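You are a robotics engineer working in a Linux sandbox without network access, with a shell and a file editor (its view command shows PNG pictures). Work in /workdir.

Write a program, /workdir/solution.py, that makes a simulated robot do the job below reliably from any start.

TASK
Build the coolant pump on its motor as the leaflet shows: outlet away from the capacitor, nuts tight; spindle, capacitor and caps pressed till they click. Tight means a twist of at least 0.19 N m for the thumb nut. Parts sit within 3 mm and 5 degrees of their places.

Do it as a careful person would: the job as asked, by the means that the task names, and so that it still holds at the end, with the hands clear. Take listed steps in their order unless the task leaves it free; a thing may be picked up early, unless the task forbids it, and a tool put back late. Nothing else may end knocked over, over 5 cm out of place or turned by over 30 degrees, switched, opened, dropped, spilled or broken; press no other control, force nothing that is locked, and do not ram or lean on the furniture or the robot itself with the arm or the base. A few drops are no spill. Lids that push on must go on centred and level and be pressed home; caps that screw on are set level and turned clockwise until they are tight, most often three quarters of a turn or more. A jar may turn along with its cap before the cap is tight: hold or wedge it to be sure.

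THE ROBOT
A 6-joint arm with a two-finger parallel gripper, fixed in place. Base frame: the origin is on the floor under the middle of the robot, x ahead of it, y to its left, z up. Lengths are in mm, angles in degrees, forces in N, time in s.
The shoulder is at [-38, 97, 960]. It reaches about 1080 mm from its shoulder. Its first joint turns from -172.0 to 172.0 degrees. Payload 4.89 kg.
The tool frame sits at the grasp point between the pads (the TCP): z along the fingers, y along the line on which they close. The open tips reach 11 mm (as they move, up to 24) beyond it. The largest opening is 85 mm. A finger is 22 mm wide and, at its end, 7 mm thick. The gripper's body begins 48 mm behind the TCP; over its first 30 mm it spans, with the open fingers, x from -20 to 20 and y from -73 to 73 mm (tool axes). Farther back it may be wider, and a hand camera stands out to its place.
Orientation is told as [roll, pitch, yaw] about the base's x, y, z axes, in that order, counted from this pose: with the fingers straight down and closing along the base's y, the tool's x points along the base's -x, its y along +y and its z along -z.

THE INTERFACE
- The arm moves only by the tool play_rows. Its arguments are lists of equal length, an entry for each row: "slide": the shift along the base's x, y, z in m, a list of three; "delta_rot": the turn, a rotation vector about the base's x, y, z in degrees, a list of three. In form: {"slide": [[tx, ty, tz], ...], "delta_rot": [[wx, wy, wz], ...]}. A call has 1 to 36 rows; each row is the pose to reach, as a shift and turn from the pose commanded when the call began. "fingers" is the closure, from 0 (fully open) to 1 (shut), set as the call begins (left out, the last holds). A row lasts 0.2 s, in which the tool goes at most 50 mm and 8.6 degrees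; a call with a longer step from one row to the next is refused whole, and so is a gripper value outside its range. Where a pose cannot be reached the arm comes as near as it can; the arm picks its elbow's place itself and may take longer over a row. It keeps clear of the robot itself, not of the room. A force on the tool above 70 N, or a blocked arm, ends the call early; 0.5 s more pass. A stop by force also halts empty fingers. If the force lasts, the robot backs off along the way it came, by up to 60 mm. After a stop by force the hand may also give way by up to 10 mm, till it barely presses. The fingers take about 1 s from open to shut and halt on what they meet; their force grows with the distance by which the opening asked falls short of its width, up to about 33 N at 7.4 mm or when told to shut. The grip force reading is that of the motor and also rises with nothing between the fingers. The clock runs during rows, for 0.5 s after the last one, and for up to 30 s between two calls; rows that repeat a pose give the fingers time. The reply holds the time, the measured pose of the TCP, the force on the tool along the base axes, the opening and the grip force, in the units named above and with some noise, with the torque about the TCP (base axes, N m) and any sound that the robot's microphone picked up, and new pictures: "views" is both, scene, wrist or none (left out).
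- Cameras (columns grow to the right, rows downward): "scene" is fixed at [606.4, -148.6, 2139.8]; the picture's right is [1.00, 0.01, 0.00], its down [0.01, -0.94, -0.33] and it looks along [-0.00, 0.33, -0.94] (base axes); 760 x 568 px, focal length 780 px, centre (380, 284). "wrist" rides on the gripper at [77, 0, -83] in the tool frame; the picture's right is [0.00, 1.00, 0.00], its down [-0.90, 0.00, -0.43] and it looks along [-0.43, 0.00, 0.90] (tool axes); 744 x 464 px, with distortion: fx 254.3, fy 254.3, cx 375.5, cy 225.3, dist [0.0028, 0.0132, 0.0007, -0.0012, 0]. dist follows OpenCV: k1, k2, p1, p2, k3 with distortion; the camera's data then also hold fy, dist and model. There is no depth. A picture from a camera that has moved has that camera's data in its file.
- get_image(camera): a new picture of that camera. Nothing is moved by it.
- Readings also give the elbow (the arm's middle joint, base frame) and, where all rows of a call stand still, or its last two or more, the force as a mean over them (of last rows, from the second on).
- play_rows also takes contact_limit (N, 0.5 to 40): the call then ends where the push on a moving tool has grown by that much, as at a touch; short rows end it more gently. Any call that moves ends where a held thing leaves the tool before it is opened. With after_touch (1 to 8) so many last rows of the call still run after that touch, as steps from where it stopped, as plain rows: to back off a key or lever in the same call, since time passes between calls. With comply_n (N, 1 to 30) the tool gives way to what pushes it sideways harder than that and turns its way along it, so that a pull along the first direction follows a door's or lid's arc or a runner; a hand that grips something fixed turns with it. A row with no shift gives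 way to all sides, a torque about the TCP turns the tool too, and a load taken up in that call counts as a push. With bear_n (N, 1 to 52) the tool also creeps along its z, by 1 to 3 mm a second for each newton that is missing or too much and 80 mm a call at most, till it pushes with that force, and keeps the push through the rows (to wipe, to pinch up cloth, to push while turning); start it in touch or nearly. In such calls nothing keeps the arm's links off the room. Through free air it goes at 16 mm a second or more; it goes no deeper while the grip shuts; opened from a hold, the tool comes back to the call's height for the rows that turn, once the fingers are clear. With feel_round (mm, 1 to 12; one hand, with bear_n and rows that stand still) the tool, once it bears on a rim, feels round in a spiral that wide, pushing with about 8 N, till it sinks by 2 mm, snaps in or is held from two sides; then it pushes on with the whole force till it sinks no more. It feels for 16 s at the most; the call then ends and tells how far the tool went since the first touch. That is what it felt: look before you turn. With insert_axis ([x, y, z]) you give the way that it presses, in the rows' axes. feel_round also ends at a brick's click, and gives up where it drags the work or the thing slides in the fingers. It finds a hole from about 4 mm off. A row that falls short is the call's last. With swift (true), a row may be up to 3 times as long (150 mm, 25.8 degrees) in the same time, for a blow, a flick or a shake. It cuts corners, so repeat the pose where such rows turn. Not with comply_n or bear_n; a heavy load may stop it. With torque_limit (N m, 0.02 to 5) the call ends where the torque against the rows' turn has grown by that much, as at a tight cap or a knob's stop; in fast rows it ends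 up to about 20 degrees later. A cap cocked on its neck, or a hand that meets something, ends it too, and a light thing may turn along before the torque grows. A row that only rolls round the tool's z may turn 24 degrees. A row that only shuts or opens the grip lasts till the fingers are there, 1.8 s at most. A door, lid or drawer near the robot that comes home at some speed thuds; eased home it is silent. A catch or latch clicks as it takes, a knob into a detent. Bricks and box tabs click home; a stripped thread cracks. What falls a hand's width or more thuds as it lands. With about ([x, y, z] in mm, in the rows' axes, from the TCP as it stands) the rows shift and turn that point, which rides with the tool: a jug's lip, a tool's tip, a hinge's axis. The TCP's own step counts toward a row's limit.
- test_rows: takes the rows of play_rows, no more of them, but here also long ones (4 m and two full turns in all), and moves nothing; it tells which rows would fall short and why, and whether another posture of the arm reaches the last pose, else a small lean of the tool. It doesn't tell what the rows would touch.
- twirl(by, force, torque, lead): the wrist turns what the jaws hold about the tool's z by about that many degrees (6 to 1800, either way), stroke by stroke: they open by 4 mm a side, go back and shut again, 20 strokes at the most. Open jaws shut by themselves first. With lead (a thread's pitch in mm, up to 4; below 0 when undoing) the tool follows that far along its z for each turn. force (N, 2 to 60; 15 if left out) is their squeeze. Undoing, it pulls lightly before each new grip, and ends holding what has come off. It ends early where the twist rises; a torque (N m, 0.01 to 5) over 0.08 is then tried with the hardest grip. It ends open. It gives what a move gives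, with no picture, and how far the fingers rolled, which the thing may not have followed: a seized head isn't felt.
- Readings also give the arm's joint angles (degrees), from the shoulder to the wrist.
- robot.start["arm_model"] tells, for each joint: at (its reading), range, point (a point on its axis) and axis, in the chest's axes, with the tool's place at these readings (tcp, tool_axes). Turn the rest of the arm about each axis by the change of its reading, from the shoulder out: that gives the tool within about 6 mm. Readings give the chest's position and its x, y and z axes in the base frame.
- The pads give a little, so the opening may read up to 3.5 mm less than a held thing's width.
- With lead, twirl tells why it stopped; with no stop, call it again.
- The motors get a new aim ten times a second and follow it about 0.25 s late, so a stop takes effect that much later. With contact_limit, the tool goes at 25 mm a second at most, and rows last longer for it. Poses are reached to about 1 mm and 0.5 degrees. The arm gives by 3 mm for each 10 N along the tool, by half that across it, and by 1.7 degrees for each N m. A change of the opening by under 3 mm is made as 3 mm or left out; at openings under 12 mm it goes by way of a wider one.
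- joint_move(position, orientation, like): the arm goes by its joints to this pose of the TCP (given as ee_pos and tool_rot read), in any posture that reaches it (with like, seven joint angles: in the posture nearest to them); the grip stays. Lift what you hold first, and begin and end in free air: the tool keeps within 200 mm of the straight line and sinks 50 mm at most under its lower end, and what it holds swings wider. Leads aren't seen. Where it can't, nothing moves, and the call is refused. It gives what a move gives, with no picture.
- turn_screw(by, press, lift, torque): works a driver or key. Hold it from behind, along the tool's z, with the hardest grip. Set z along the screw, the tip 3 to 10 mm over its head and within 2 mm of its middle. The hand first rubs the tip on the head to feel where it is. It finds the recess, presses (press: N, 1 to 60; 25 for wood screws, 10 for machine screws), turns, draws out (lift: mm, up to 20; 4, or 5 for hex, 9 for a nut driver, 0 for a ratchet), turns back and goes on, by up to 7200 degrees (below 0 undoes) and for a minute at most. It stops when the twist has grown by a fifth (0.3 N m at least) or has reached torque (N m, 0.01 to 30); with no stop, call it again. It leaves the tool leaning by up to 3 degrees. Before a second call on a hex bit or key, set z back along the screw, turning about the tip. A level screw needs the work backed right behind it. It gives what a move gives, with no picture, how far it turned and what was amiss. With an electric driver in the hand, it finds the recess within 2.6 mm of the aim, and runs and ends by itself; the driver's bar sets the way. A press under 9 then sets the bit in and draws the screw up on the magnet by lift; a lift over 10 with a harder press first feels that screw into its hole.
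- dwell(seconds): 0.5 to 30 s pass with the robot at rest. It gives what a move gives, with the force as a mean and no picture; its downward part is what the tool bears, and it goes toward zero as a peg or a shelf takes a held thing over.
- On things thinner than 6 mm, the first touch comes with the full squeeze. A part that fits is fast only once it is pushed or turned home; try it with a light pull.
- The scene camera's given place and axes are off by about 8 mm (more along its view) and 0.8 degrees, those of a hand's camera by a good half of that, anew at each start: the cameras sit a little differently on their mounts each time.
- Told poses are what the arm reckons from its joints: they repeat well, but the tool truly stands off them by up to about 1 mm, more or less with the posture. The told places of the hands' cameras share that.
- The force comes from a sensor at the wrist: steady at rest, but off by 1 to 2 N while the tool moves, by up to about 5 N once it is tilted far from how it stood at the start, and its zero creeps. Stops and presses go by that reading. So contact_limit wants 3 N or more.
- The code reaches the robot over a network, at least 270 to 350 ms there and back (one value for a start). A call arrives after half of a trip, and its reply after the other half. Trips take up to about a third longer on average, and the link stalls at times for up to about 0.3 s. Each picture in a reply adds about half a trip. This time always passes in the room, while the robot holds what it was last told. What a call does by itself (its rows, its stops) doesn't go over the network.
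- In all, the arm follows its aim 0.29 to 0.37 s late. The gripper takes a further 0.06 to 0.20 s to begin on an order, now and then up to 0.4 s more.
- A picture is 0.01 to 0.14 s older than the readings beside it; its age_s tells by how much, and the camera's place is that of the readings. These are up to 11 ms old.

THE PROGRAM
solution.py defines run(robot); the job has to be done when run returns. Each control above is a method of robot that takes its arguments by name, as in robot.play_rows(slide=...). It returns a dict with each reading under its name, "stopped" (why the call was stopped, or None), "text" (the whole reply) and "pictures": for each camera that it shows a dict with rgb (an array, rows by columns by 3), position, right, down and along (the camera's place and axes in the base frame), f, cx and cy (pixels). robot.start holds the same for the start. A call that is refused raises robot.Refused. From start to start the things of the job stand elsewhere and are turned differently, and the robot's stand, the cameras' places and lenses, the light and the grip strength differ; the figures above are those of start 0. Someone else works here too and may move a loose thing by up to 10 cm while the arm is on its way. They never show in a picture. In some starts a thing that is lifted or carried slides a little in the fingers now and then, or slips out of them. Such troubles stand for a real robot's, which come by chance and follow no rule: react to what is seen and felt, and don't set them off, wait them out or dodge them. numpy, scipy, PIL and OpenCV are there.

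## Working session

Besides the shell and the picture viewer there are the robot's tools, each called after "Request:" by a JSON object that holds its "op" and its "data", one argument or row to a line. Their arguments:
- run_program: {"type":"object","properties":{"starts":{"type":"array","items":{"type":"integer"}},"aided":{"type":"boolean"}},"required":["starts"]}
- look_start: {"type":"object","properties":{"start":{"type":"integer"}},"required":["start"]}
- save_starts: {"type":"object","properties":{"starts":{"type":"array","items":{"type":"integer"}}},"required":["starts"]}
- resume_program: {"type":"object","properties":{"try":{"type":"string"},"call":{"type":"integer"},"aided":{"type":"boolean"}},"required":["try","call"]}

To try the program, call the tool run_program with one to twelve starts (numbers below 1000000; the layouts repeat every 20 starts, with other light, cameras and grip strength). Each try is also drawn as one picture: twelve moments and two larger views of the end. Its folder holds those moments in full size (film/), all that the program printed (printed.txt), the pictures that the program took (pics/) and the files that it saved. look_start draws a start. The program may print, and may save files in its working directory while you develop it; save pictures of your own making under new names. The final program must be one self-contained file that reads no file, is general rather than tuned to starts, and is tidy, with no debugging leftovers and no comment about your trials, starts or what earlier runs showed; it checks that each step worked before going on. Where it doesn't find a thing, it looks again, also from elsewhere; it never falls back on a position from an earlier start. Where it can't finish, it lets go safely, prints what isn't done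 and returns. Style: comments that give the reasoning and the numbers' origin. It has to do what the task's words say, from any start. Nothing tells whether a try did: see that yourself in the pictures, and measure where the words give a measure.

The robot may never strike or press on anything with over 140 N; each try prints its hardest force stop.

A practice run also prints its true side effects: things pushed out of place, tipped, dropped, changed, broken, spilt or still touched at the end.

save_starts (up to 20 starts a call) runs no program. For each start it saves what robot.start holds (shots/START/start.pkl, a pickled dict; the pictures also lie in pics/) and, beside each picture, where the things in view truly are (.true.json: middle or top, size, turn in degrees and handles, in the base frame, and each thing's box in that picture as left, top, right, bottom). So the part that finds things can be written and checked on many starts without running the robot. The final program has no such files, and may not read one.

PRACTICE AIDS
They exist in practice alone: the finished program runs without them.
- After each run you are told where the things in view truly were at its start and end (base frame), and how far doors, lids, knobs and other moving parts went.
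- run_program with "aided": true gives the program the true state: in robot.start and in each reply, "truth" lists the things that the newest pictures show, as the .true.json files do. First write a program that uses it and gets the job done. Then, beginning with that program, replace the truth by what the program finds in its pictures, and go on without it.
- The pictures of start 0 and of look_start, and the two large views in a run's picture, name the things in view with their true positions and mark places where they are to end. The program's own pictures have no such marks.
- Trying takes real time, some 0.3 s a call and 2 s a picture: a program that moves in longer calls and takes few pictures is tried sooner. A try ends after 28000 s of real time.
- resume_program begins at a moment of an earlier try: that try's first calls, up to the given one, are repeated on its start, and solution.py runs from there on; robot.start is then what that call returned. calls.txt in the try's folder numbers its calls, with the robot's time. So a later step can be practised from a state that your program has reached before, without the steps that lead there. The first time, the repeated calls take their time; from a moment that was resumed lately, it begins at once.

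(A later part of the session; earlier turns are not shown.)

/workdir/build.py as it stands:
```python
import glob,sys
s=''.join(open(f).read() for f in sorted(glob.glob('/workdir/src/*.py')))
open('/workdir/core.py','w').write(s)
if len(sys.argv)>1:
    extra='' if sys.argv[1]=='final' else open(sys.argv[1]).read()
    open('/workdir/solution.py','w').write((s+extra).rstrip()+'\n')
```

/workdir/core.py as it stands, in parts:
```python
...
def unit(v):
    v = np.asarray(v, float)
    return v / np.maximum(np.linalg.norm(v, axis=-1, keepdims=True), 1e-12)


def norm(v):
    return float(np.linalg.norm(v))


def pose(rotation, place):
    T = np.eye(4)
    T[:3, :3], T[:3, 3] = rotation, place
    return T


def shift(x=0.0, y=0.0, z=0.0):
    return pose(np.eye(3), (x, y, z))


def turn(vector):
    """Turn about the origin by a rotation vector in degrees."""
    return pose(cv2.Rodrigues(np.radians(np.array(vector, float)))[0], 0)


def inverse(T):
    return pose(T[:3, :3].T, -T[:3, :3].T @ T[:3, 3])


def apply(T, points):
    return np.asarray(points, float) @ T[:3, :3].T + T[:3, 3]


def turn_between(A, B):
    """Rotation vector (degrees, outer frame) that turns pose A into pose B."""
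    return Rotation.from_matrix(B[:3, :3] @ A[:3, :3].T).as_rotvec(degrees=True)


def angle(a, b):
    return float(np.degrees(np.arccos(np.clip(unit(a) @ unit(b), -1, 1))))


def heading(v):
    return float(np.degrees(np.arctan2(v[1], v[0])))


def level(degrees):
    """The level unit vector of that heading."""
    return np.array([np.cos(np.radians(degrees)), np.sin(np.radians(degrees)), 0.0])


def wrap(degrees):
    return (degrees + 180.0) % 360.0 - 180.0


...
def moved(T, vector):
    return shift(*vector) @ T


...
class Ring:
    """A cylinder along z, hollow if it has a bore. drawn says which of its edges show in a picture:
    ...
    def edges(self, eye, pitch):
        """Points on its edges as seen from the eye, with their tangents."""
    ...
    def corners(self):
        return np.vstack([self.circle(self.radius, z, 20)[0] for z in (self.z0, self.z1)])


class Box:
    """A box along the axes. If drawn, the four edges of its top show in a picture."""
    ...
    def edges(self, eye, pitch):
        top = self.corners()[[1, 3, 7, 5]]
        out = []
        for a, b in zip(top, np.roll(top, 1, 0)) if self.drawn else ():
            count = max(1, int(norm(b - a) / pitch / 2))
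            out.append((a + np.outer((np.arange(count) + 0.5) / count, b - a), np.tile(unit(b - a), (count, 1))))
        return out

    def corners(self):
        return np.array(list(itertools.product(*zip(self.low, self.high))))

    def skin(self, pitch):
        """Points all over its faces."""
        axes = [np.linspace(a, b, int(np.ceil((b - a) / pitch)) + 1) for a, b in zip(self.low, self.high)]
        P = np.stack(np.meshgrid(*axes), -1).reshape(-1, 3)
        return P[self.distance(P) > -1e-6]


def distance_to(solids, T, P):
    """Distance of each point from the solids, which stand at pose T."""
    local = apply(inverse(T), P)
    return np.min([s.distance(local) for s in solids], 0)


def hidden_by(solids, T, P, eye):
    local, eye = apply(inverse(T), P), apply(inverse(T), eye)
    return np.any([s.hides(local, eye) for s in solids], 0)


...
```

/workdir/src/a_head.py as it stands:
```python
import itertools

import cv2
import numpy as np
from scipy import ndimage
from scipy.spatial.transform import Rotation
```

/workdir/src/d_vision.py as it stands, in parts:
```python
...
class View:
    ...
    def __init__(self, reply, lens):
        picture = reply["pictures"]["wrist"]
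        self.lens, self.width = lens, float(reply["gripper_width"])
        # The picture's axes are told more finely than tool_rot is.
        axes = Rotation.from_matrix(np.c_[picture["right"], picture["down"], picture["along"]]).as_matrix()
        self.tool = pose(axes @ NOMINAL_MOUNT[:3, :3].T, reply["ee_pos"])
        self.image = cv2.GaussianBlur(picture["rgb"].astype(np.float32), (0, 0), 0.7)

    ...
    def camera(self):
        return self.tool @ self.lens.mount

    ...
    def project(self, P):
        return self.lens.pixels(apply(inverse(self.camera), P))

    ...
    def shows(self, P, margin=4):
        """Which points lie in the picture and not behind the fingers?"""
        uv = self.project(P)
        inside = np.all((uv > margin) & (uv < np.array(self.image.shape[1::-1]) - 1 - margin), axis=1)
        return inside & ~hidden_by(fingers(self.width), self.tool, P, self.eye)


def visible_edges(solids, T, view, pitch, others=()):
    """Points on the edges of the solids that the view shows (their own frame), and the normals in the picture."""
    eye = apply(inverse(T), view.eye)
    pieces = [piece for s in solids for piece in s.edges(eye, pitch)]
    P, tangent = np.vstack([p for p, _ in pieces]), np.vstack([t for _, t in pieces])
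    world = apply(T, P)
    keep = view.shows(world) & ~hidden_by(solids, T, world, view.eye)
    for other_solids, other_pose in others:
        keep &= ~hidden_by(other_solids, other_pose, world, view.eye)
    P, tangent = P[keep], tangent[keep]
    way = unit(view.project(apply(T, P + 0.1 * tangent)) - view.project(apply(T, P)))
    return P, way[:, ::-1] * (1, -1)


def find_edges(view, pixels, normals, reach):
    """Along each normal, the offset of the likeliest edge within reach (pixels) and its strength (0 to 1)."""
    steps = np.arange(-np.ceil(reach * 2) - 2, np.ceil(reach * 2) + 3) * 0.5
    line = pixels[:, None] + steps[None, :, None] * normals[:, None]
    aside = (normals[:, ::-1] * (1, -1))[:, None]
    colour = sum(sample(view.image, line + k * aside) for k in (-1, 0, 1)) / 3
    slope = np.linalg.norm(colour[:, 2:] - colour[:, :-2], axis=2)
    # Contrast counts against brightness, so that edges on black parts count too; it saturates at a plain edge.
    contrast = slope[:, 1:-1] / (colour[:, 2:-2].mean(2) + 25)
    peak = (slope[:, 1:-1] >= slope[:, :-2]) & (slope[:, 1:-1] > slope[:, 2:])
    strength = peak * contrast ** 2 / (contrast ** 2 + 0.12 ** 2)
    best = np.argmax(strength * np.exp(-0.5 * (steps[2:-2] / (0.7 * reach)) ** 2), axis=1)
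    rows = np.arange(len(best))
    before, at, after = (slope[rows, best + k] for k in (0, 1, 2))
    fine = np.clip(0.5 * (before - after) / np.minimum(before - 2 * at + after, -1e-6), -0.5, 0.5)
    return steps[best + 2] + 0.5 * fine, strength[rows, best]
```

View /workdir/v/a.png

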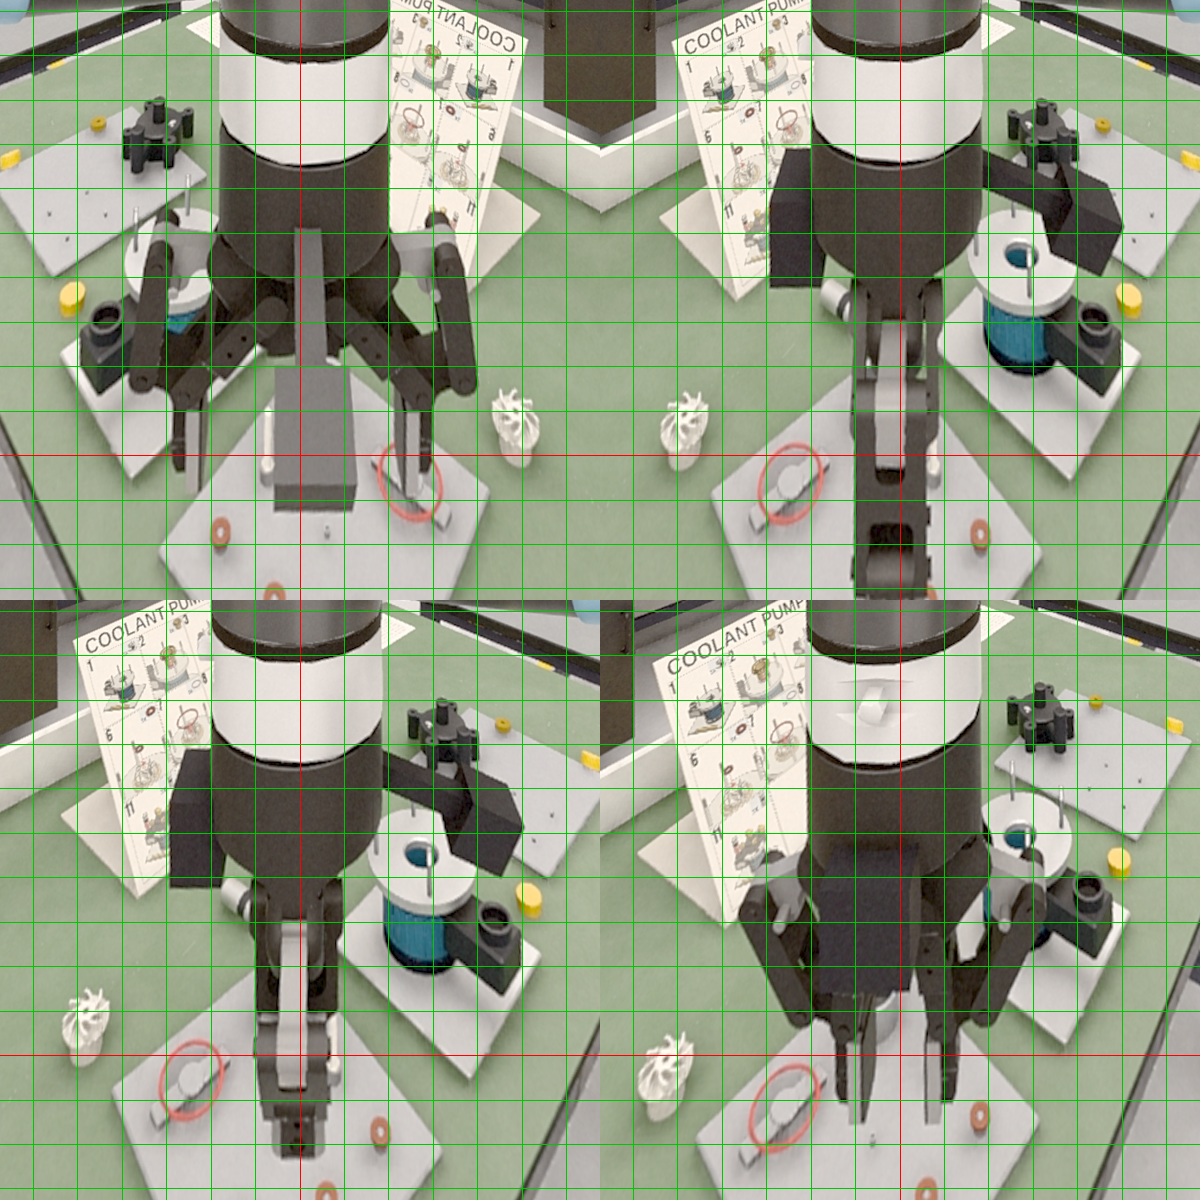

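```bash
cd /workdir
cat > src/c_shapes.py <<'E'
# ---------------------------------------------------------------------------
# The shapes of things, measured from close pictures (mm; origin at the middle of the foot, z up)
# ---------------------------------------------------------------------------

BENCH = 740.0        # nominal height of the bench; the motor's pictures refine it
BOARD = 10.0         # thickness of the two parts boards
FLANGE = 104.0       # the motor's flange, over the bench
STUD_TOP = 153.0
STUDS = [(35.36 * a, 35.36 * b) for a, b in ((1, 1), (-1, -1), (1, -1), (-1, 1))]   # crosswise, on a 100 mm circle
SOCKET_X = -86.0     # the capacitor's socket, from the motor's axis; the outlet is to point the other way
SOCKET_TOP = 93.0
OUTLET_X = 70.0      # the casing's outlet, from its axis
LUG_TOP = 40.0
PORT_TOP = 74.0


class Shape:
    """A kind of thing. For a part, grip is the width by which it is taken, tips the height on it to which
    the fingertips go when they take it from above, and waist the height at which it is taken lying."""

    def __init__(self, name, solids, colour=None, grip=0.0, tips=0.0, waist=0.0, is_round=True):
        self.name, self.solids, self.colour = name, solids, colour
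        self.grip, self.tips, self.waist, self.is_round = grip, tips, waist, is_round
        self.hull = np.vstack([s.corners() for s in solids])
        self.height = self.hull[:, 2].max()
        self.middle = np.array([0, 0, self.height / 2])
        self.radius = np.linalg.norm(self.hull - self.middle, axis=1).max()
        self.pitch = float(np.clip(self.radius / 14, 1.0, 6.0))      # spacing of the points along its edges


CAN = Shape("magnet can", [Ring(17.7, 0, 30, 16, drawn="BS"), Ring(16, 0, 2, drawn=""), Ring(29, 30, 36, 15.9),
                           Ring(25.2, 36, 39.8, 22.1, drawn="Tt"), Ring(9.2, 2, 7.5, 4.8, drawn="Tt")],
            "tan", grip=58, tips=29.0, waist=33)
SPINDLE = Shape("spindle", [Ring(3, 0, 6, drawn=""), Ring(5.5, 6, 9, drawn="T"), Ring(3, 9, 56.5, drawn="TS")],
                "white", grip=6, tips=42.0, waist=46)
WASHER = Shape("thrust washer", [Ring(9, 0, 3, 3.8)], "red", grip=18, tips=-0.5, waist=1.5)
IMPELLER = Shape("impeller", [Ring(14.5, 0, 27, 3, drawn="BSb"), Ring(21.1, 27, 29, 3, drawn="B"),
                              Ring(8.6, 29, 36.3, 3, drawn="Tt")], "white", grip=42, tips=26.5, waist=29)
SEAL = Shape("seal", [Ring(29, 1.2, 2.3, 25.4, drawn="Tt")], "red", grip=58, tips=-3.0, waist=1.75)
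CASING = Shape("casing", [Ring(37, 0, 38), Ring(10.3, 38, 73, drawn="TS"), Box((0, -8, 12), (OUTLET_X, 8, 28)),
                          Ring(10.3, 12.5, 73, at=(OUTLET_X, 0))] + [Ring(9.4, 0, LUG_TOP, 3.35, at) for at in STUDS],
               "black", grip=20.6, tips=46.0, waist=58, is_round=False)
NUT = Shape("thumb nut", [Ring(12.5, 5.3, 15, 2.85), Ring(6.7, 0, 5.3, 2.85, drawn="BSb")],
            "yellow", grip=25, tips=6.0, waist=10)
CAP = Shape("port cap", [Ring(14, 0, 13.5, 11, drawn="BSb"), Ring(14, 13.5, 15.7, drawn="TS")],
            "yellow", grip=28, tips=3.0, waist=8)
# The black band lies nearer to the capacitor's top, as the leaflet draws it.
CAPACITOR = Shape("capacitor", [Ring(12.4, 0.5, 29, drawn="BS"), Ring(12.4, 29, 40.4, drawn="TBS"),
                                Ring(12.4, 40.4, 57.3, drawn="TS")], "black", grip=25, tips=36.0, waist=36)

MOTOR = Shape("motor", [Ring(60, 94, FLANGE, 20.2, drawn="TBt"), Ring(41, 8, 93.5, 18.8, drawn="t"),
                        Box((-105, -74.7, 0), (75, 74.7, 8), True), Box((-110, -22, 40), (-40, 22, 76.2), True),
                        Ring(17.5, 76.2, SOCKET_TOP, 13.9, (SOCKET_X, 0), "Tt")]
              + [Ring(2.8, FLANGE, STUD_TOP, at=at, drawn="S") for at in STUDS], is_round=False)

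# The board with the small parts: two cups, the seal's bridge, a pin and three posts.
WASHER_POSTS, SPINDLE_POST, SEAL_BRIDGE = [(60, -75), (0, -75)], (60, -15), (-45, 60)
KIT_BOARD = Shape("parts board", [Box((-100, -110, 0), (100, 110, BOARD), True), Ring(22, BOARD, 42, 18.5, (50, 60)),
                                  Ring(16.5, BOARD, 20, 13.3, (-65, -50)), Ring(2.5, BOARD, 20, at=(-5, -10), drawn=""),
                                  Box((-82, 52, BOARD), (-8, 68, 20), True), Ring(11.5, 20, 24, at=SEAL_BRIDGE, drawn="T")]
                  + [Ring(6.5, BOARD, 19.5, at=at, drawn="") for at in WASHER_POSTS + [SPINDLE_POST]], is_round=False)
BARE_BOARD = Shape("second board", [Box((-110, -120, 0), (110, 120, BOARD), True)]
                   + [Ring(3, BOARD, 17, at=at, drawn="") for at in ((-75, -85), (-20, -85), (-75, -30), (-20, -30))],
                   is_round=False)
# The leaflet is an A3 sheet that leans back by 28 degrees; steps of 30 mm stand for the slope.
LEAFLET = Shape("leaflet", [Box((-212, z * np.tan(np.radians(28)), z), (212, 175, z + 30)) for z in range(0, 270, 30)],
                is_round=False)


def fingertip(width):
    """How far the tips reach beyond the TCP: the fingers swing on 57.5 mm links, from 11 mm when open to 24."""
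    return 11.0 + np.sqrt(57.5 ** 2 - (width / 2 - 5.5) ** 2) - 44.0


def fingers(width):
    """Pad, back and knuckle of both fingers, in the tool frame."""
    tip, w = fingertip(width), width / 2
    return [box for s in (-1, 1) for box in (Box((-11, s * w, tip - 38), (11, s * (w + 7.5), tip)),
                                             Box((-8, s * w, tip - 38), (8, s * (w + 14), tip - 7)),
                                             Box((-19, s * w, tip - 64), (19, s * (w + 34), tip - 37)))]


@functools.lru_cache(maxsize=None)
def hand_points(width):
    """Points over the hand, and the room to leave round each: none at the pads, more on the rougher outline."""
    side = 64 + width / 8
    body = [Box((-20, -side, -110), (20, side, -48)),
            Box((62, -16, -135), (99, 16, -76)),          # the camera with its bracket
            Box((-57, -19, -125), (-30, 19, -88))]        # the box across from it
    boxes = zip(fingers(width) + body, (3.5, 6, 7) * 2 + (8,) * 3, (0, 1, 3) * 2 + (4,) * 3)
    points = [(box.skin(pitch), room) for box, pitch, room in boxes]
    return np.vstack([p for p, _ in points]), np.concatenate([np.full(len(p), room) for p, room in points])


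class Thing:
    """A shape at a pose. doubt (mm) is how far off that pose may be, and is kept clear round it."""

    def __init__(self, shape, T, doubt=0.0):
        self.shape, self.pose, self.doubt = shape, T, doubt

    @property
    def middle(self):
        return apply(self.pose, self.shape.middle)

    def distance(self, P):
        return distance_to(self.shape.solids, self.pose, P) - self.doubt

    def hides(self, P, eye):
        return hidden_by(self.shape.solids, self.pose, P, eye)


E
python3 - <<'E'
s=open('/workdir/src/a_head.py').read().replace("import itertools","import functools\nimport itertools"); open('/workdir/src/a_head.py','w').write(s)
s=open('/workdir/src/d_vision.py').read()
i=s.index('def visible_edges'); j=s.index('def find_edges')
s=s[:i]+'''def visible_edges(solids, T, view, pitch, others=()):
    """Points on the edges of the solids that the view shows (their own frame), and the normals in the picture."""
    eye = apply(inverse(T), view.eye)
    pieces = [piece for s in solids for piece in s.edges(eye, pitch)]
    P, tangent = np.vstack([p for p, _ in pieces]), np.vstack([t for _, t in pieces])
    world = apply(T, P)
    keep = view.shows(world) & ~hidden_by(solids, T, world, view.eye)
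    for other in others:
        keep &= ~other.hides(world, view.eye)
    P, tangent = P[keep], tangent[keep]
    way = unit(view.project(apply(T, P + 0.1 * tangent)) - view.project(apply(T, P)))
    return P, way[:, ::-1] * (1, -1)


'''+s[j:]+'''def match(shape, T, views, others=()):
    """How well the shape's edges lie on edges of the pictures: the share that does, and the evidence (mm of edge
    found, less 0.4 of all that should show), which also tells a richer true pose from a plainer false one."""
    found = []
    for view in views:
        P, normals = visible_edges(shape.solids, T, view, shape.pitch, others)
        if len(P):
            offset, strength = find_edges(view, view.project(apply(T, P)), normals, 1.5)
            found.append(strength * np.exp(-0.5 * (offset / 0.8) ** 2))
    if sum(map(len, found)) < 8:
        return 0.0, -np.inf
    found = np.concatenate(found)
    return float(found.mean()), float((found - 0.4).sum() * shape.pitch)


def refine(shape, T, views, spread, reaches=(4, 3, 2, 1.5, 1.5), frame=np.eye(3), others=(), calibrate=False):
    """Draw the shape's edges onto those of the pictures. spread tells how far the pose may be off: three shifts (mm)
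    and three turns (degrees) along the axes of frame. With calibrate, the camera's mount is fitted as well."""
    spread = np.r_[np.maximum(spread, 1e-3), (5, 5, 5, 1, 1, 1) if calibrate else ()]
    total = np.zeros(len(spread))
    for reach in reaches:
        middle = apply(T, shape.middle)
        rows, offsets, strengths = [np.zeros((0, len(spread)))], [[]], [[]]
        for view in views:
            P, normals = visible_edges(shape.solids, T, view, shape.pitch, others)
            if not len(P):
                continue
            world = apply(T, P)
            pixels = view.project(world)
            offset, strength = find_edges(view, pixels, normals, reach)
            # Pixels along the normal for each mm that a point moves.
            gain = np.stack([((view.project(world + 0.01 * a) - pixels) * normals).sum(1) * 100 for a in (X, Y, Z)], 1)
            row = [gain @ frame, np.radians(np.cross(world - middle, gain)) @ frame]
            if calibrate:
                axes = view.camera[:3, :3]
                row += [-gain @ axes, -np.radians(np.cross(world - view.eye, gain)) @ axes]
            rows.append(np.hstack(row))
            offsets.append(offset)
            strengths.append(strength)
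        J, offset, strength = np.vstack(rows), np.concatenate(offsets), np.concatenate(strengths)
        step = np.zeros(len(spread))
        for _ in range(3):
            weight = strength / (1 + ((offset - J @ step) / (0.35 * reach)) ** 2)
            step = np.linalg.solve(J.T @ (J * weight[:, None]) + np.diag(spread ** -2),
                                   J.T @ (weight * offset) - total * spread ** -2)
        total += step
        T = shift(*(middle + frame @ step[:3])) @ turn(frame @ step[3:6]) @ shift(*-middle) @ T
        if calibrate:
            views[0].lens.mount = views[0].lens.mount @ shift(*step[6:9]) @ turn(step[9:])
    return T


def search(shape, poses, shifts, views, others=()):
    """For each pose, the shift at which its edges fit best. Gives (evidence, pose) pairs, the best first."""
    results = []
    for T in poses:
        middle, score = apply(T, shape.middle), np.zeros(len(shifts))
        for view in views:
            P, normals = visible_edges(shape.solids, T, view, 2 * shape.pitch, others)
            maps = view.edge_maps
            # Small shifts move the whole outline alike.
            slid = (view.project(middle + shifts) - view.project(middle))[:, None] + view.project(apply(T, P))
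            u, v = (np.clip(np.rint(slid[..., k]).astype(int), 0, maps.shape[2 - k] - 1) for k in (0, 1))
            bins = np.rint(np.arctan2(normals[:, 1], normals[:, 0]) / np.pi * 8).astype(int) % 8
            score += maps[bins, v, u].sum(1) / 255 - 0.3 * len(P)
        results.append((score.max(), moved(T, shifts[score.argmax()])))
    return sorted(results, key=lambda r: -r[0])


def grid(*ranges):
    """All combinations of the given x, y and z values."""
    return np.array(list(itertools.product(*ranges)), float)


def span(half, step):
    return np.arange(-np.ceil(half / step), np.ceil(half / step) + 1) * step


'''
s=s.replace('''        return inside & ~hidden_by(fingers(self.width), self.tool, P, self.eye)
''','''        return inside & ~hidden_by(self.fingers, self.tool, P, self.eye)

    @functools.cached_property
    def edge_maps(self):
        """For eight directions, how near each pixel is to a plain edge across that direction (0 to 255)."""
        gx, gy = (cv2.Sobel(self.image, -1, *order, scale=1 / 8) for order in ((1, 0), (0, 1)))
        xx, xy, yy = (gx * gx).sum(2), (gx * gy).sum(2), (gy * gy).sum(2)
        square = xx + yy + 1e-6
        contrast = square / (self.image.mean(2) + 25) ** 2
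        strength = contrast / (contrast + 0.12 ** 2)
        maps = []
        for a in np.arange(8) * np.pi / 8:
            c, s = float(np.cos(a)), float(np.sin(a))
            across = xx * c * c + 2 * xy * c * s + yy * s * s
            before, after = (cv2.warpAffine(across, np.array([[1, 0, k * c], [0, 1, k * s]]), across.shape[::-1])
                             for k in (-1, 1))
            ridge = strength * (across / square) ** 4 * (across >= np.maximum(before, after))
            maps.append(cv2.GaussianBlur(cv2.dilate(ridge, np.ones((3, 3))), (0, 0), 0.9))
        return np.clip(np.array(maps) * 280, 0, 255).astype(np.uint8)
''').replace('''        self.lens, self.width = lens, float(reply["gripper_width"])
''','''        self.lens, self.fingers = lens, fingers(float(reply["gripper_width"]))
''')
open('/workdir/src/d_vision.py','w').write(s)
E
cat > src/f_arm.py <<'E'
# ---------------------------------------------------------------------------
# The arm
# ---------------------------------------------------------------------------

DOWN = np.diag([-1.0, 1.0, -1.0, 1.0])      # the tool's axes at roll, pitch and yaw 0
OPEN = 85.0


class Trouble(Exception):
    """A step did not work; it may be tried again."""


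def pointing_down(yaw, place=(0, 0, 0)):
    return shift(*place) @ turn(yaw * Z) @ DOWN


def lean_and_yaw(T):
    """Splits the tool's orientation into a lean (a level rotation vector) after a yaw."""
    swing = unit(np.cross(-Z, T[:3, 2])) * angle(-Z, T[:3, 2])
    return swing, heading(-(turn(-swing) @ T)[:3, 0])


class Kinematics:
    """The arm's joints, to tell beforehand what it reaches and where its links will be."""

    def __init__(self, start):
        model = start["arm_model"]
        chest = pose(np.array(start["chest axes"]).T, start["chest position"])
        self.real = [i for i, axis in enumerate(model["axis"]) if norm(axis) > 0.5]
        self.points = apply(chest, model["point"])[self.real]
        self.axes = unit(np.array(model["axis"])[self.real] @ chest[:3, :3].T)
        self.zero = np.array(model["at"], float)[self.real]
        self.tool = chest @ pose(np.array(model["tool_axes"]).T, model["tcp"])
        # The model is good to 6 mm, which a nearly straight elbow turns into 14 degrees.
        self.limits = np.array(model["range"], float)[self.real] + (4, -4)
        self.limits[2, 0] = 15.0

    def forward(self, q):
        T, points, axes = np.eye(4), [], []
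        for point, axis, change in zip(self.points, self.axes, q - self.zero):
            points.append(T[:3, :3] @ point + T[:3, 3])
            axes.append(T[:3, :3] @ axis)
            step = turn(axis * change)
            step[:3, 3] = point - step[:3, :3] @ point
            T = T @ step
        return T @ self.tool, np.array(points), np.array(axes)

    def solve(self, T, q=None):
        """Joint angles for the pose, near q or else in the arm's working posture; None if out of reach."""
        free = q is None
        if free:
            first = self.zero[0] + wrap(heading(T[:3, 3] - self.points[0]) - heading(self.tool[:3, 3] - self.points[0]))
            q = np.array([first, 30.0, 80.0, 110.0, 90.0, wrap(first - lean_and_yaw(T)[1])])
        for _ in range(25):
            now, points, axes = self.forward(q)
            error = np.r_[T[:3, 3] - now[:3, 3], 300 * cv2.Rodrigues(T[:3, :3] @ now[:3, :3].T)[0].ravel()]
            if norm(error) < 0.3:
                q = np.r_[q[:5], wrap(q[5]) if free else q[5]]
                return q if np.all((q >= self.limits[:, 0]) & (q <= self.limits[:, 1])) else None
            J = np.c_[np.cross(axes, now[:3, 3] - points), 300 * axes].T
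            step = np.degrees(np.linalg.solve(J.T @ J + 25 * np.eye(6), J.T @ error))
            q = q + step * min(1.0, 25 / np.abs(step).max())
        return None

    def links(self, q):
        """Centres and radii of balls that hold the forearm, the three wrist joints and the gripper's base."""
        T, points, _ = self.forward(q)
        base, wrist = apply(T, [(0, 0, -112), (0, 0, -242)])
        chain = [(base, wrist, 42, 1.2), (wrist, points[4], 50, 1.25), (points[4], points[3], 50, 1.2),
                 (points[3], points[2], 52, 0.8)]
        balls = [(a + k * (b - a), radius) for a, b, radius, beyond in chain for k in np.linspace(0, beyond, 8)]
        return np.array([c for c, _ in balls]), np.array([r for _, r in balls], float)


E
python3 build.py; cat > solution.py <<'E'
import sys; sys.path.insert(0,'/workdir')
from core import *
import pickle
def meas(r): return shift(*r['ee_pos'])@pose(Rotation.from_euler('xyz',r['tool_rot'],degrees=True).as_matrix(),0)@DOWN
def run(robot):
    last=robot.start; shots=[('start',last)]; kin=Kinematics(last)
    def go(T,name=None,**kw):
        nonlocal last
        A=meas(last); w=turn_between(A,T); d=T[:3,3]-A[:3,3]
        n=int(max(1,np.ceil(norm(d)/40),np.ceil(norm(w)/8))); f=np.r_[np.arange(1,n+1)/n,1,1]
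        last=robot.play_rows(slide=[(d*k/1000).tolist() for k in f],delta_rot=[(w*k).tolist() for k in f],**(dict(views='wrist') if name else {}))
        q=kin.solve(T)
        if last['stopped'] or q is None or np.abs(q-np.array(last['joint angles'])[kin.real]).max()>2: print(last['text'],q)
        if name: shots.append((name,last))
    p=last['pictures']['scene']; im=cv2.GaussianBlur(p['rgb'].astype('f4'),(0,0),2)+1
    g=(im[...,1]/im[...,0]>1.12)&(im[...,1]/im[...,2]>1.12); v,u=np.nonzero(g[::4,::4]); 
    rays=p['along']+np.outer((u*4-p['cx'])/p['f'],p['right'])+np.outer((v*4-p['cy'])/p['f'],p['down'])
    P=p['position']+rays*((740-p['position'][2])/rays[:,2])[:,None]-kin.points[0]; P=P[np.hypot(P[:,0],P[:,1])<950]
    h=np.degrees(np.arctan2(P[:,1],P[:,0])); lo,hi=np.percentile(h,[3,97]); print(lo,hi)
    A=meas(last); go(moved(A,[0,0,max(0,1045-A[2,3])]))
    for rad,hs in ((480,np.linspace(lo+5,hi-5,4)),(720,np.linspace(hi,lo,5))):
        for a in hs: go(pointing_down(a,np.r_[kin.points[0][:2],1045]+rad*level(a)),'survey')
    pickle.dump(shots,open('shots.pkl','wb'))
E
```

```text
(no output)
```

Request:
{"op": "run_program", "data": {
  "starts": [20,21,22,23,24,25,26,27,28,29]
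}}

```text
start 20: the program ran to its end; ended at 27 s after 10 calls; force stops 0; side effects: none; picture: runs/005_start20/film.png
truly, at the start (base frame, mm): pump motor middle [582.0, 394.0, 816.0], turned -45.0 degrees; magnet can middle [450.0, 734.0, 760.0], turned -134.0 degrees; thrust washer middle [371.0, 475.0, 761.0], turned -38.0 degrees; magnet impeller middle [521.0, 524.0, 758.0], turned -145.0 degrees; thrust washer middle [323.0, 512.0, 761.0], turned -38.0 degrees; casing seal middle [371.0, 646.0, 762.0], turned -38.0 degrees; pump casing middle [927.0, 164.0, 787.0], turned 47.0 degrees; ceramic spindle middle [407.0, 522.0, 782.0], turned -38.0 degrees; thumb nut middle [804.0, 344.0, 752.0], turned -142.0 degrees; thumb nut middle [453.0, 264.0, 747.0], turned -2.0 degrees; thumb nut middle [694.0, 33.0, 747.0], turned -13.0 degrees; thumb nut middle [734.0, 430.0, 747.0], turned 30.0 degrees; port cap middle [818.0, 49.0, 754.0], turned -108.0 degrees; port cap middle [605.0, 236.0, 748.0], turned -39.0 degrees; motor capacitor middle [193.0, 552.0, 752.0], turned -81.0 degrees; parts board middle [805.0, 188.0, 748.0], turned -53.0 degrees
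truly, at the end (base frame, mm): pump motor middle [582.0, 394.0, 816.0], turned -45.0 degrees; magnet can middle [450.0, 734.0, 760.0], turned -134.0 degrees; thrust washer middle [371.0, 475.0, 761.0], turned -38.0 degrees; magnet impeller middle [521.0, 524.0, 758.0], turned -145.0 degrees; thrust washer middle [323.0, 512.0, 761.0], turned -38.0 degrees; casing seal middle [371.0, 646.0, 762.0], turned -38.0 degrees; pump casing middle [927.0, 164.0, 787.0], turned 47.0 degrees; ceramic spindle middle [407.0, 522.0, 782.0], turned -38.0 degrees; thumb nut middle [804.0, 344.0, 752.0], turned -142.0 degrees; thumb nut middle [453.0, 264.0, 747.0], turned -2.0 degrees; thumb nut middle [694.0, 33.0, 747.0], turned -13.0 degrees; thumb nut middle [734.0, 430.0, 747.0], turned 30.0 degrees; port cap middle [818.0, 49.0, 754.0], turned -108.0 degrees; port cap middle [605.0, 236.0, 748.0], turned -39.0 degrees; motor capacitor middle [193.0, 552.0, 752.0], turned -81.0 degrees; parts board middle [805.0, 188.0, 748.0], turned -53.0 degrees
-4.12072080480437 84.32526440707548

start 21: the program ran to its end; ended at 26 s after 10 calls; force stops 0; side effects: none; picture: runs/005_start21/film.png
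truly, at the start (base frame, mm): pump motor middle [518.0, 434.0, 816.0], turned 54.0 degrees; magnet can middle [129.0, 619.0, 760.0], turned -46.0 degrees; thrust washer middle [258.0, 470.0, 761.0], turned -45.0 degrees; magnet impeller middle [225.0, 370.0, 758.0], turned -87.0 degrees; thrust washer middle [216.0, 513.0, 761.0], turned -45.0 degrees; casing seal middle [279.0, 640.0, 762.0], turned -45.0 degrees; pump casing middle [449.0, 218.0, 781.0], turned 171.0 degrees; ceramic spindle middle [300.0, 513.0, 782.0], turned -45.0 degrees; thumb nut middle [321.0, 378.0, 747.0], turned 81.0 degrees; thumb nut middle [597.0, 144.0, 757.0], turned 88.0 degrees; thumb nut middle [779.0, 348.0, 747.0], turned 36.0 degrees; thumb nut middle [262.0, 316.0, 747.0], turned -18.0 degrees; port cap middle [688.0, 381.0, 748.0], turned 76.0 degrees; port cap middle [375.0, 351.0, 748.0], turned 177.0 degrees; motor capacitor middle [408.0, 624.0, 752.0], turned -45.0 degrees; leaflet middle [691.0, 621.0, 873.0], turned -35.0 degrees
truly, at the end (base frame, mm): pump motor middle [518.0, 434.0, 816.0], turned 54.0 degrees; magnet can middle [129.0, 619.0, 760.0], turned -46.0 degrees; thrust washer middle [258.0, 470.0, 761.0], turned -45.0 degrees; magnet impeller middle [225.0, 370.0, 758.0], turned -87.0 degrees; thrust washer middle [216.0, 513.0, 761.0], turned -45.0 degrees; casing seal middle [279.0, 640.0, 762.0], turned -45.0 degrees; pump casing middle [449.0, 218.0, 781.0], turned 171.0 degrees; ceramic spindle middle [300.0, 513.0, 782.0], turned -45.0 degrees; thumb nut middle [321.0, 378.0, 747.0], turned 81.0 degrees; thumb nut middle [597.0, 144.0, 757.0], turned 88.0 degrees; thumb nut middle [779.0, 348.0, 747.0], turned 36.0 degrees; thumb nut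 middle [262.0, 316.0, 747.0], turned -18.0 degrees; port cap middle [688.0, 381.0, 748.0], turned 76.0 degrees; port cap middle [375.0, 351.0, 748.0], turned 177.0 degrees; motor capacitor middle [408.0, 624.0, 752.0], turned -45.0 degrees; parts board middle [642.0, 183.0, 748.0], turned -49.0 degrees
6.958468324180404 78.49045818692056

start 22: the program ran to its end; ended at 31 s after 10 calls; force stops 0; side effects: none; picture: runs/005_start22/film.png
truly, at the start (base frame, mm): pump motor middle [330.0, 437.0, 816.0], turned 168.0 degrees; magnet can middle [544.0, 518.0, 760.0], turned 140.0 degrees; thrust washer middle [221.0, 609.0, 761.0], turned -42.0 degrees; magnet impeller middle [432.0, 671.0, 758.0], turned -167.0 degrees; thrust washer middle [177.0, 649.0, 761.0], turned -42.0 degrees; casing seal middle [234.0, 779.0, 762.0], turned -42.0 degrees; pump casing middle [655.0, 335.0, 787.0], turned -61.0 degrees; ceramic spindle middle [261.0, 653.0, 782.0], turned -42.0 degrees; thumb nut middle [598.0, 266.0, 757.0], turned -115.0 degrees; thumb nut middle [535.0, 211.0, 757.0], turned 104.0 degrees; thumb nut middle [659.0, 192.0, 757.0], turned 21.0 degrees; thumb nut middle [452.0, 566.0, 747.0], turned -31.0 degrees; port cap middle [617.0, 154.0, 758.0], turned -141.0 degrees; port cap middle [382.0, 279.0, 748.0], turned -39.0 degrees; motor capacitor middle [100.0, 622.0, 752.0], turned -82.0 degrees; parts board middle [227.0, 705.0, 761.0], turned -42.0 degrees
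truly, at the end (base frame, mm): pump motor middle [330.0, 437.0, 816.0], turned 168.0 degrees; magnet can middle [544.0, 518.0, 760.0], turned 140.0 degrees; thrust washer middle [221.0, 609.0, 761.0], turned -42.0 degrees; magnet impeller middle [432.0, 671.0, 758.0], turned -167.0 degrees; thrust washer middle [177.0, 649.0, 761.0], turned -42.0 degrees; casing seal middle [234.0, 779.0, 762.0], turned -42.0 degrees; pump casing middle [655.0, 335.0, 787.0], turned -61.0 degrees; ceramic spindle middle [261.0, 653.0, 782.0], turned -42.0 degrees; thumb nut middle [598.0, 266.0, 757.0], turned -115.0 degrees; thumb nut middle [535.0, 211.0, 757.0], turned 104.0 degrees; thumb nut middle [659.0, 192.0, 757.0], turned 21.0 degrees; thumb nut middle [452.0, 566.0, 747.0], turned -31.0 degrees; port cap middle [617.0, 154.0, 758.0], turned -141.0 degrees; port cap middle [382.0, 279.0, 748.0], turned -39.0 degrees; motor capacitor middle [100.0, 622.0, 752.0], turned -82.0 degrees; parts board middle [580.0, 245.0, 748.0], turned -57.0 degrees
1.3925942304617858 93.38933051080885

start 23: the program ran to its end; ended at 27 s after 10 calls; force stops 0; side effects: none; picture: runs/005_start23/film.png
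truly, at the start (base frame, mm): pump motor middle [485.0, 357.0, 816.0], turned 50.0 degrees; magnet can middle [216.0, 535.0, 760.0], turned 147.0 degrees; thrust washer middle [324.0, 593.0, 761.0], turned -35.0 degrees; magnet impeller middle [616.0, 566.0, 758.0], turned 103.0 degrees; thrust washer middle [275.0, 627.0, 761.0], turned -35.0 degrees; casing seal middle [317.0, 763.0, 762.0], turned -35.0 degrees; pump casing middle [762.0, 368.0, 787.0], turned -139.0 degrees; ceramic spindle middle [359.0, 641.0, 782.0], turned -35.0 degrees; thumb nut middle [860.0, 345.0, 752.0], turned -137.0 degrees; thumb nut middle [400.0, 457.0, 747.0], turned 166.0 degrees; thumb nut middle [618.0, 173.0, 747.0], turned -3.0 degrees; thumb nut middle [850.0, 225.0, 751.0], turned -125.0 degrees; port cap middle [565.0, 202.0, 748.0], turned -136.0 degrees; port cap middle [614.0, 480.0, 748.0], turned 150.0 degrees; motor capacitor middle [188.0, 662.0, 762.0], turned -172.0 degrees; parts board middle [318.0, 688.0, 761.0], turned -35.0 degrees
truly, at the end (base frame, mm): pump motor middle [485.0, 357.0, 816.0], turned 50.0 degrees; magnet can middle [216.0, 535.0, 760.0], turned 147.0 degrees; thrust washer middle [324.0, 593.0, 761.0], turned -35.0 degrees; magnet impeller middle [616.0, 566.0, 758.0], turned 103.0 degrees; thrust washer middle [275.0, 627.0, 761.0], turned -35.0 degrees; casing seal middle [317.0, 763.0, 762.0], turned -35.0 degrees; pump casing middle [762.0, 368.0, 787.0], turned -139.0 degrees; ceramic spindle middle [359.0, 641.0, 782.0], turned -35.0 degrees; thumb nut middle [860.0, 345.0, 752.0], turned -137.0 degrees; thumb nut middle [400.0, 457.0, 747.0], turned 166.0 degrees; thumb nut middle [618.0, 173.0, 747.0], turned -3.0 degrees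; thumb nut middle [850.0, 225.0, 751.0], turned -125.0 degrees; port cap middle [565.0, 202.0, 748.0], turned -136.0 degrees; port cap middle [614.0, 480.0, 748.0], turned 150.0 degrees; motor capacitor middle [188.0, 662.0, 762.0], turned -172.0 degrees; parts board middle [740.0, 284.0, 748.0], turned -47.0 degrees
7.169870068786237 74.19939915012523

start 24: the program crashed; ended at 0 s after 0 calls; force stops 0; side effects: none; picture: runs/005_start24/film.png
truly, at the start (base frame, mm): pump motor middle [443.0, 442.0, 816.0], turned 60.0 degrees; magnet can middle [206.0, 433.0, 760.0], turned -154.0 degrees; thrust washer middle [249.0, 488.0, 761.0], turned -49.0 degrees; magnet impeller middle [282.0, 816.0, 758.0], turned -38.0 degrees; thrust washer middle [210.0, 533.0, 761.0], turned -49.0 degrees; casing seal middle [282.0, 656.0, 762.0], turned -49.0 degrees; pump casing middle [758.0, 258.0, 784.0], turned 98.0 degrees; ceramic spindle middle [294.0, 527.0, 782.0], turned -49.0 degrees; thumb nut middle [369.0, 316.0, 747.0], turned -12.0 degrees; thumb nut middle [361.0, 246.0, 747.0], turned 151.0 degrees; thumb nut middle [530.0, 58.0, 747.0], turned 7.0 degrees; thumb nut middle [411.0, 168.0, 747.0], turned 40.0 degrees; port cap middle [557.0, 344.0, 748.0], turned -94.0 degrees; port cap middle [424.0, 228.0, 748.0], turned -143.0 degrees; motor capacitor middle [368.0, 702.0, 752.0], turned 83.0 degrees; parts board middle [267.0, 582.0, 761.0], turned -49.0 degrees
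truly, at the end (base frame, mm): pump motor middle [443.0, 442.0, 816.0], turned 60.0 degrees; magnet can middle [206.0, 433.0, 760.0], turned -154.0 degrees; thrust washer middle [249.0, 488.0, 761.0], turned -49.0 degrees; magnet impeller middle [282.0, 816.0, 758.0], turned -38.0 degrees; thrust washer middle [210.0, 533.0, 761.0], turned -49.0 degrees; casing seal middle [282.0, 656.0, 762.0], turned -49.0 degrees; pump casing middle [758.0, 258.0, 784.0], turned 98.0 degrees; ceramic spindle middle [294.0, 527.0, 782.0], turned -49.0 degrees; thumb nut middle [369.0, 316.0, 747.0], turned -12.0 degrees; thumb nut middle [361.0, 246.0, 747.0], turned 151.0 degrees; thumb nut middle [530.0, 58.0, 747.0], turned 7.0 degrees; thumb nut middle [411.0, 168.0, 747.0], turned 40.0 degrees; port cap middle [557.0, 344.0, 748.0], turned -94.0 degrees; port cap middle [424.0, 228.0, 748.0], turned -143.0 degrees; motor capacitor middle [368.0, 702.0, 752.0], turned 83.0 degrees; parts board middle [267.0, 582.0, 761.0], turned -49.0 degrees
Traceback (most recent call last):
  File "solution.py", line 19, in run
    h=np.degrees(np.arctan2(P[:,1],P[:,0])); lo,hi=np.percentile(h,[3,97]); print(lo,hi)
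                                                   ~~~~~~~~~~~~~^^^^^^^^^^
IndexError: index -1 is out of bounds for axis 0 with size 0

start 25: the program ran to its end; ended at 20 s after 10 calls; force stops 0; side effects: none; picture: runs/005_start25/film.png
truly, at the start (base frame, mm): pump motor middle [433.0, 307.0, 816.0], turned 46.0 degrees; magnet can middle [113.0, 450.0, 763.0], turned -180.0 degrees; thrust washer middle [273.0, 383.0, 761.0], turned -50.0 degrees; magnet impeller middle [351.0, 661.0, 758.0], turned -62.0 degrees; thrust washer middle [235.0, 429.0, 761.0], turned -50.0 degrees; casing seal middle [310.0, 550.0, 762.0], turned -50.0 degrees; pump casing middle [725.0, 231.0, 787.0], turned -165.0 degrees; ceramic spindle middle [319.0, 422.0, 782.0], turned -50.0 degrees; thumb nut middle [654.0, -53.0, 747.0], turned 141.0 degrees; thumb nut middle [553.0, 497.0, 747.0], turned -77.0 degrees; thumb nut middle [777.0, 128.0, 757.0], turned 32.0 degrees; thumb nut middle [593.0, 378.0, 747.0], turned 100.0 degrees; port cap middle [705.0, 14.0, 754.0], turned -11.0 degrees; port cap middle [488.0, 185.0, 748.0], turned 114.0 degrees; motor capacitor middle [482.0, 523.0, 752.0], turned 150.0 degrees; parts board middle [292.0, 477.0, 761.0], turned -50.0 degrees
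truly, at the end (base frame, mm): pump motor middle [433.0, 307.0, 816.0], turned 46.0 degrees; magnet can middle [113.0, 450.0, 763.0], turned -180.0 degrees; thrust washer middle [273.0, 383.0, 761.0], turned -50.0 degrees; magnet impeller middle [351.0, 661.0, 758.0], turned -62.0 degrees; thrust washer middle [235.0, 429.0, 761.0], turned -50.0 degrees; casing seal middle [310.0, 550.0, 762.0], turned -50.0 degrees; pump casing middle [725.0, 231.0, 787.0], turned -165.0 degrees; ceramic spindle middle [319.0, 422.0, 782.0], turned -50.0 degrees; thumb nut middle [553.0, 497.0, 747.0], turned -77.0 degrees; thumb nut middle [777.0, 128.0, 757.0], turned 32.0 degrees; thumb nut middle [593.0, 378.0, 747.0], turned 100.0 degrees; port cap middle [705.0, 14.0, 754.0], turned -11.0 degrees; port cap middle [488.0, 185.0, 748.0], turned 114.0 degrees; motor capacitor middle [482.0, 523.0, 752.0], turned 150.0 degrees; leaflet middle [721.0, 593.0, 873.0], turned -40.0 degrees; parts board middle [292.0, 477.0, 761.0], turned -50.0 degrees
45.74328404707625 58.19627448662002

start 26: the program ran to its end; ended at 25 s after 10 calls; force stops 0; side effects: none; picture: runs/005_start26/film.png
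truly, at the start (base frame, mm): pump motor middle [621.0, 488.0, 816.0], turned 50.0 degrees; magnet can middle [235.0, 544.0, 760.0], turned -36.0 degrees; thrust washer middle [391.0, 519.0, 761.0], turned -33.0 degrees; magnet impeller middle [520.0, 393.0, 758.0], turned 36.0 degrees; thrust washer middle [340.0, 551.0, 761.0], turned -33.0 degrees; casing seal middle [375.0, 689.0, 762.0], turned -33.0 degrees; pump casing middle [829.0, 307.0, 787.0], turned -67.0 degrees; ceramic spindle middle [423.0, 569.0, 782.0], turned -33.0 degrees; thumb nut middle [581.0, 219.0, 747.0], turned 127.0 degrees; thumb nut middle [791.0, 69.0, 747.0], turned 126.0 degrees; thumb nut middle [764.0, 455.0, 747.0], turned -92.0 degrees; thumb nut middle [753.0, 132.0, 757.0], turned 102.0 degrees; port cap middle [698.0, 388.0, 748.0], turned 14.0 degrees; port cap middle [636.0, 229.0, 754.0], turned -149.0 degrees; motor capacitor middle [497.0, 624.0, 762.0], turned -48.0 degrees; parts board middle [771.0, 276.0, 748.0], turned -45.0 degrees
truly, at the end (base frame, mm): pump motor middle [621.0, 488.0, 816.0], turned 50.0 degrees; magnet can middle [235.0, 544.0, 760.0], turned -36.0 degrees; thrust washer middle [391.0, 519.0, 761.0], turned -33.0 degrees; magnet impeller middle [520.0, 393.0, 758.0], turned 36.0 degrees; thrust washer middle [340.0, 551.0, 761.0], turned -33.0 degrees; casing seal middle [375.0, 689.0, 762.0], turned -33.0 degrees; pump casing middle [829.0, 307.0, 787.0], turned -67.0 degrees; ceramic spindle middle [423.0, 569.0, 782.0], turned -33.0 degrees; thumb nut middle [581.0, 219.0, 747.0], turned 127.0 degrees; thumb nut middle [791.0, 69.0, 747.0], turned 126.0 degrees; thumb nut middle [764.0, 455.0, 747.0], turned -92.0 degrees; thumb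 nut middle [753.0, 132.0, 757.0], turned 102.0 degrees; port cap middle [698.0, 388.0, 748.0], turned 14.0 degrees; port cap middle [636.0, 229.0, 754.0], turned -149.0 degrees; motor capacitor middle [497.0, 624.0, 762.0], turned -48.0 degrees; parts board middle [771.0, 276.0, 748.0], turned -45.0 degrees
5.00447508739159 79.77173618639713

start 27: the program ran to its end; ended at 25 s after 10 calls; force stops 0; side effects: none; picture: runs/005_start27/film.png
truly, at the start (base frame, mm): pump motor middle [524.0, 559.0, 816.0], turned -46.0 degrees; magnet can middle [222.0, 686.0, 770.0], turned 123.0 degrees; thrust washer middle [327.0, 609.0, 761.0], turned -49.0 degrees; magnet impeller middle [647.0, 617.0, 758.0], turned -18.0 degrees; thrust washer middle [287.0, 654.0, 761.0], turned -49.0 degrees; casing seal middle [360.0, 777.0, 762.0], turned -49.0 degrees; pump casing middle [722.0, 464.0, 787.0], turned -127.0 degrees; ceramic spindle middle [372.0, 648.0, 782.0], turned -49.0 degrees; thumb nut middle [869.0, 264.0, 747.0], turned 108.0 degrees; thumb nut middle [385.0, 529.0, 747.0], turned 136.0 degrees; thumb nut middle [690.0, 316.0, 757.0], turned 82.0 degrees; thumb nut middle [364.0, 442.0, 747.0], turned -42.0 degrees; port cap middle [440.0, 382.0, 748.0], turned -86.0 degrees; port cap middle [520.0, 361.0, 748.0], turned 48.0 degrees; motor capacitor middle [193.0, 763.0, 752.0], turned -166.0 degrees
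truly, at the end (base frame, mm): pump motor middle [524.0, 559.0, 816.0], turned -46.0 degrees; magnet can middle [222.0, 686.0, 770.0], turned 123.0 degrees; thrust washer middle [327.0, 609.0, 761.0], turned -49.0 degrees; magnet impeller middle [647.0, 617.0, 758.0], turned -18.0 degrees; thrust washer middle [287.0, 654.0, 761.0], turned -49.0 degrees; casing seal middle [360.0, 777.0, 762.0], turned -49.0 degrees; pump casing middle [722.0, 464.0, 787.0], turned -127.0 degrees; ceramic spindle middle [372.0, 648.0, 782.0], turned -49.0 degrees; thumb nut middle [869.0, 264.0, 747.0], turned 108.0 degrees; thumb nut middle [385.0, 529.0, 747.0], turned 136.0 degrees; thumb nut middle [690.0, 316.0, 757.0], turned 82.0 degrees; thumb nut middle [364.0, 442.0, 747.0], turned -42.0 degrees; port cap middle [440.0, 382.0, 748.0], turned -86.0 degrees; port cap middle [520.0, 361.0, 748.0], turned 48.0 degrees; motor capacitor middle [193.0, 763.0, 752.0], turned -166.0 degrees; parts board middle [751.0, 348.0, 748.0], turned -29.0 degrees
10.204814337705013 82.48670277112625

start 28: the program ran to its end; ended at 24 s after 10 calls; force stops 0; side effects: none; picture: runs/005_start28/film.png
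truly, at the start (base frame, mm): pump motor middle [560.0, 452.0, 816.0], turned 47.0 degrees; magnet can middle [311.0, 376.0, 760.0], turned -78.0 degrees; thrust washer middle [354.0, 487.0, 761.0], turned -42.0 degrees; magnet impeller middle [214.0, 545.0, 758.0], turned -93.0 degrees; thrust washer middle [310.0, 528.0, 761.0], turned -42.0 degrees; casing seal middle [368.0, 658.0, 762.0], turned -42.0 degrees; pump casing middle [806.0, 56.0, 783.0], turned -125.0 degrees; ceramic spindle middle [395.0, 532.0, 782.0], turned -42.0 degrees; thumb nut middle [654.0, 362.0, 747.0], turned 34.0 degrees; thumb nut middle [527.0, 279.0, 747.0], turned -30.0 degrees; thumb nut middle [806.0, 396.0, 747.0], turned 161.0 degrees; thumb nut middle [765.0, 180.0, 757.0], turned 85.0 degrees; port cap middle [700.0, -4.0, 754.0], turned 36.0 degrees; port cap middle [389.0, 275.0, 748.0], turned 110.0 degrees; motor capacitor middle [531.0, 591.0, 752.0], turned -57.0 degrees; parts board middle [710.0, 156.0, 748.0], turned -48.0 degrees
truly, at the end (base frame, mm): pump motor middle [560.0, 452.0, 816.0], turned 47.0 degrees; magnet can middle [311.0, 376.0, 760.0], turned -78.0 degrees; thrust washer middle [354.0, 487.0, 761.0], turned -42.0 degrees; magnet impeller middle [214.0, 545.0, 758.0], turned -93.0 degrees; thrust washer middle [310.0, 528.0, 761.0], turned -42.0 degrees; casing seal middle [368.0, 658.0, 762.0], turned -42.0 degrees; pump casing middle [806.0, 56.0, 783.0], turned -125.0 degrees; ceramic spindle middle [395.0, 532.0, 782.0], turned -42.0 degrees; thumb nut middle [654.0, 362.0, 747.0], turned 34.0 degrees; thumb nut middle [527.0, 279.0, 747.0], turned -30.0 degrees; thumb nut middle [806.0, 396.0, 747.0], turned 161.0 degrees; thumb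 nut middle [765.0, 180.0, 757.0], turned 85.0 degrees; port cap middle [700.0, -4.0, 754.0], turned 36.0 degrees; port cap middle [389.0, 275.0, 748.0], turned 110.0 degrees; motor capacitor middle [531.0, 591.0, 752.0], turned -57.0 degrees; parts board middle [710.0, 156.0, 748.0], turned -48.0 degrees
5.723045281211109 66.35299987684289

start 29: the program ran to its end; ended at 28 s after 10 calls; force stops 0; side effects: none; picture: runs/005_start29/film.png
truly, at the start (base frame, mm): pump motor middle [531.0, 573.0, 816.0], turned 44.0 degrees; magnet can middle [479.0, 706.0, 763.0], turned -52.0 degrees; thrust washer middle [303.0, 563.0, 761.0], turned -40.0 degrees; magnet impeller middle [212.0, 698.0, 768.0], turned -121.0 degrees; thrust washer middle [257.0, 602.0, 761.0], turned -40.0 degrees; casing seal middle [310.0, 734.0, 762.0], turned -40.0 degrees; pump casing middle [734.0, 396.0, 787.0], turned -53.0 degrees; ceramic spindle middle [342.0, 608.0, 782.0], turned -40.0 degrees; thumb nut middle [495.0, 382.0, 747.0], turned -17.0 degrees; thumb nut middle [847.0, 309.0, 757.0], turned 78.0 degrees; thumb nut middle [707.0, 284.0, 757.0], turned -174.0 degrees; thumb nut middle [397.0, 510.0, 747.0], turned 172.0 degrees; port cap middle [722.0, 157.0, 753.0], turned 165.0 degrees; port cap middle [517.0, 318.0, 748.0], turned 84.0 degrees; motor capacitor middle [272.0, 829.0, 752.0], turned 31.0 degrees; parts board middle [306.0, 659.0, 761.0], turned -40.0 degrees
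truly, at the end (base frame, mm): pump motor middle [531.0, 573.0, 816.0], turned 44.0 degrees; pump casing middle [734.0, 396.0, 787.0], turned -53.0 degrees; thumb nut middle [495.0, 382.0, 747.0], turned -17.0 degrees; thumb nut middle [847.0, 309.0, 757.0], turned 78.0 degrees; thumb nut middle [707.0, 284.0, 757.0], turned -174.0 degrees; port cap middle [722.0, 157.0, 753.0], turned 165.0 degrees; port cap middle [517.0, 318.0, 748.0], turned 84.0 degrees; motor capacitor middle [272.0, 829.0, 752.0], turned 31.0 degrees; parts board middle [737.0, 320.0, 748.0], turned -42.0 degrees
7.456493399737115 92.77783355949128
```

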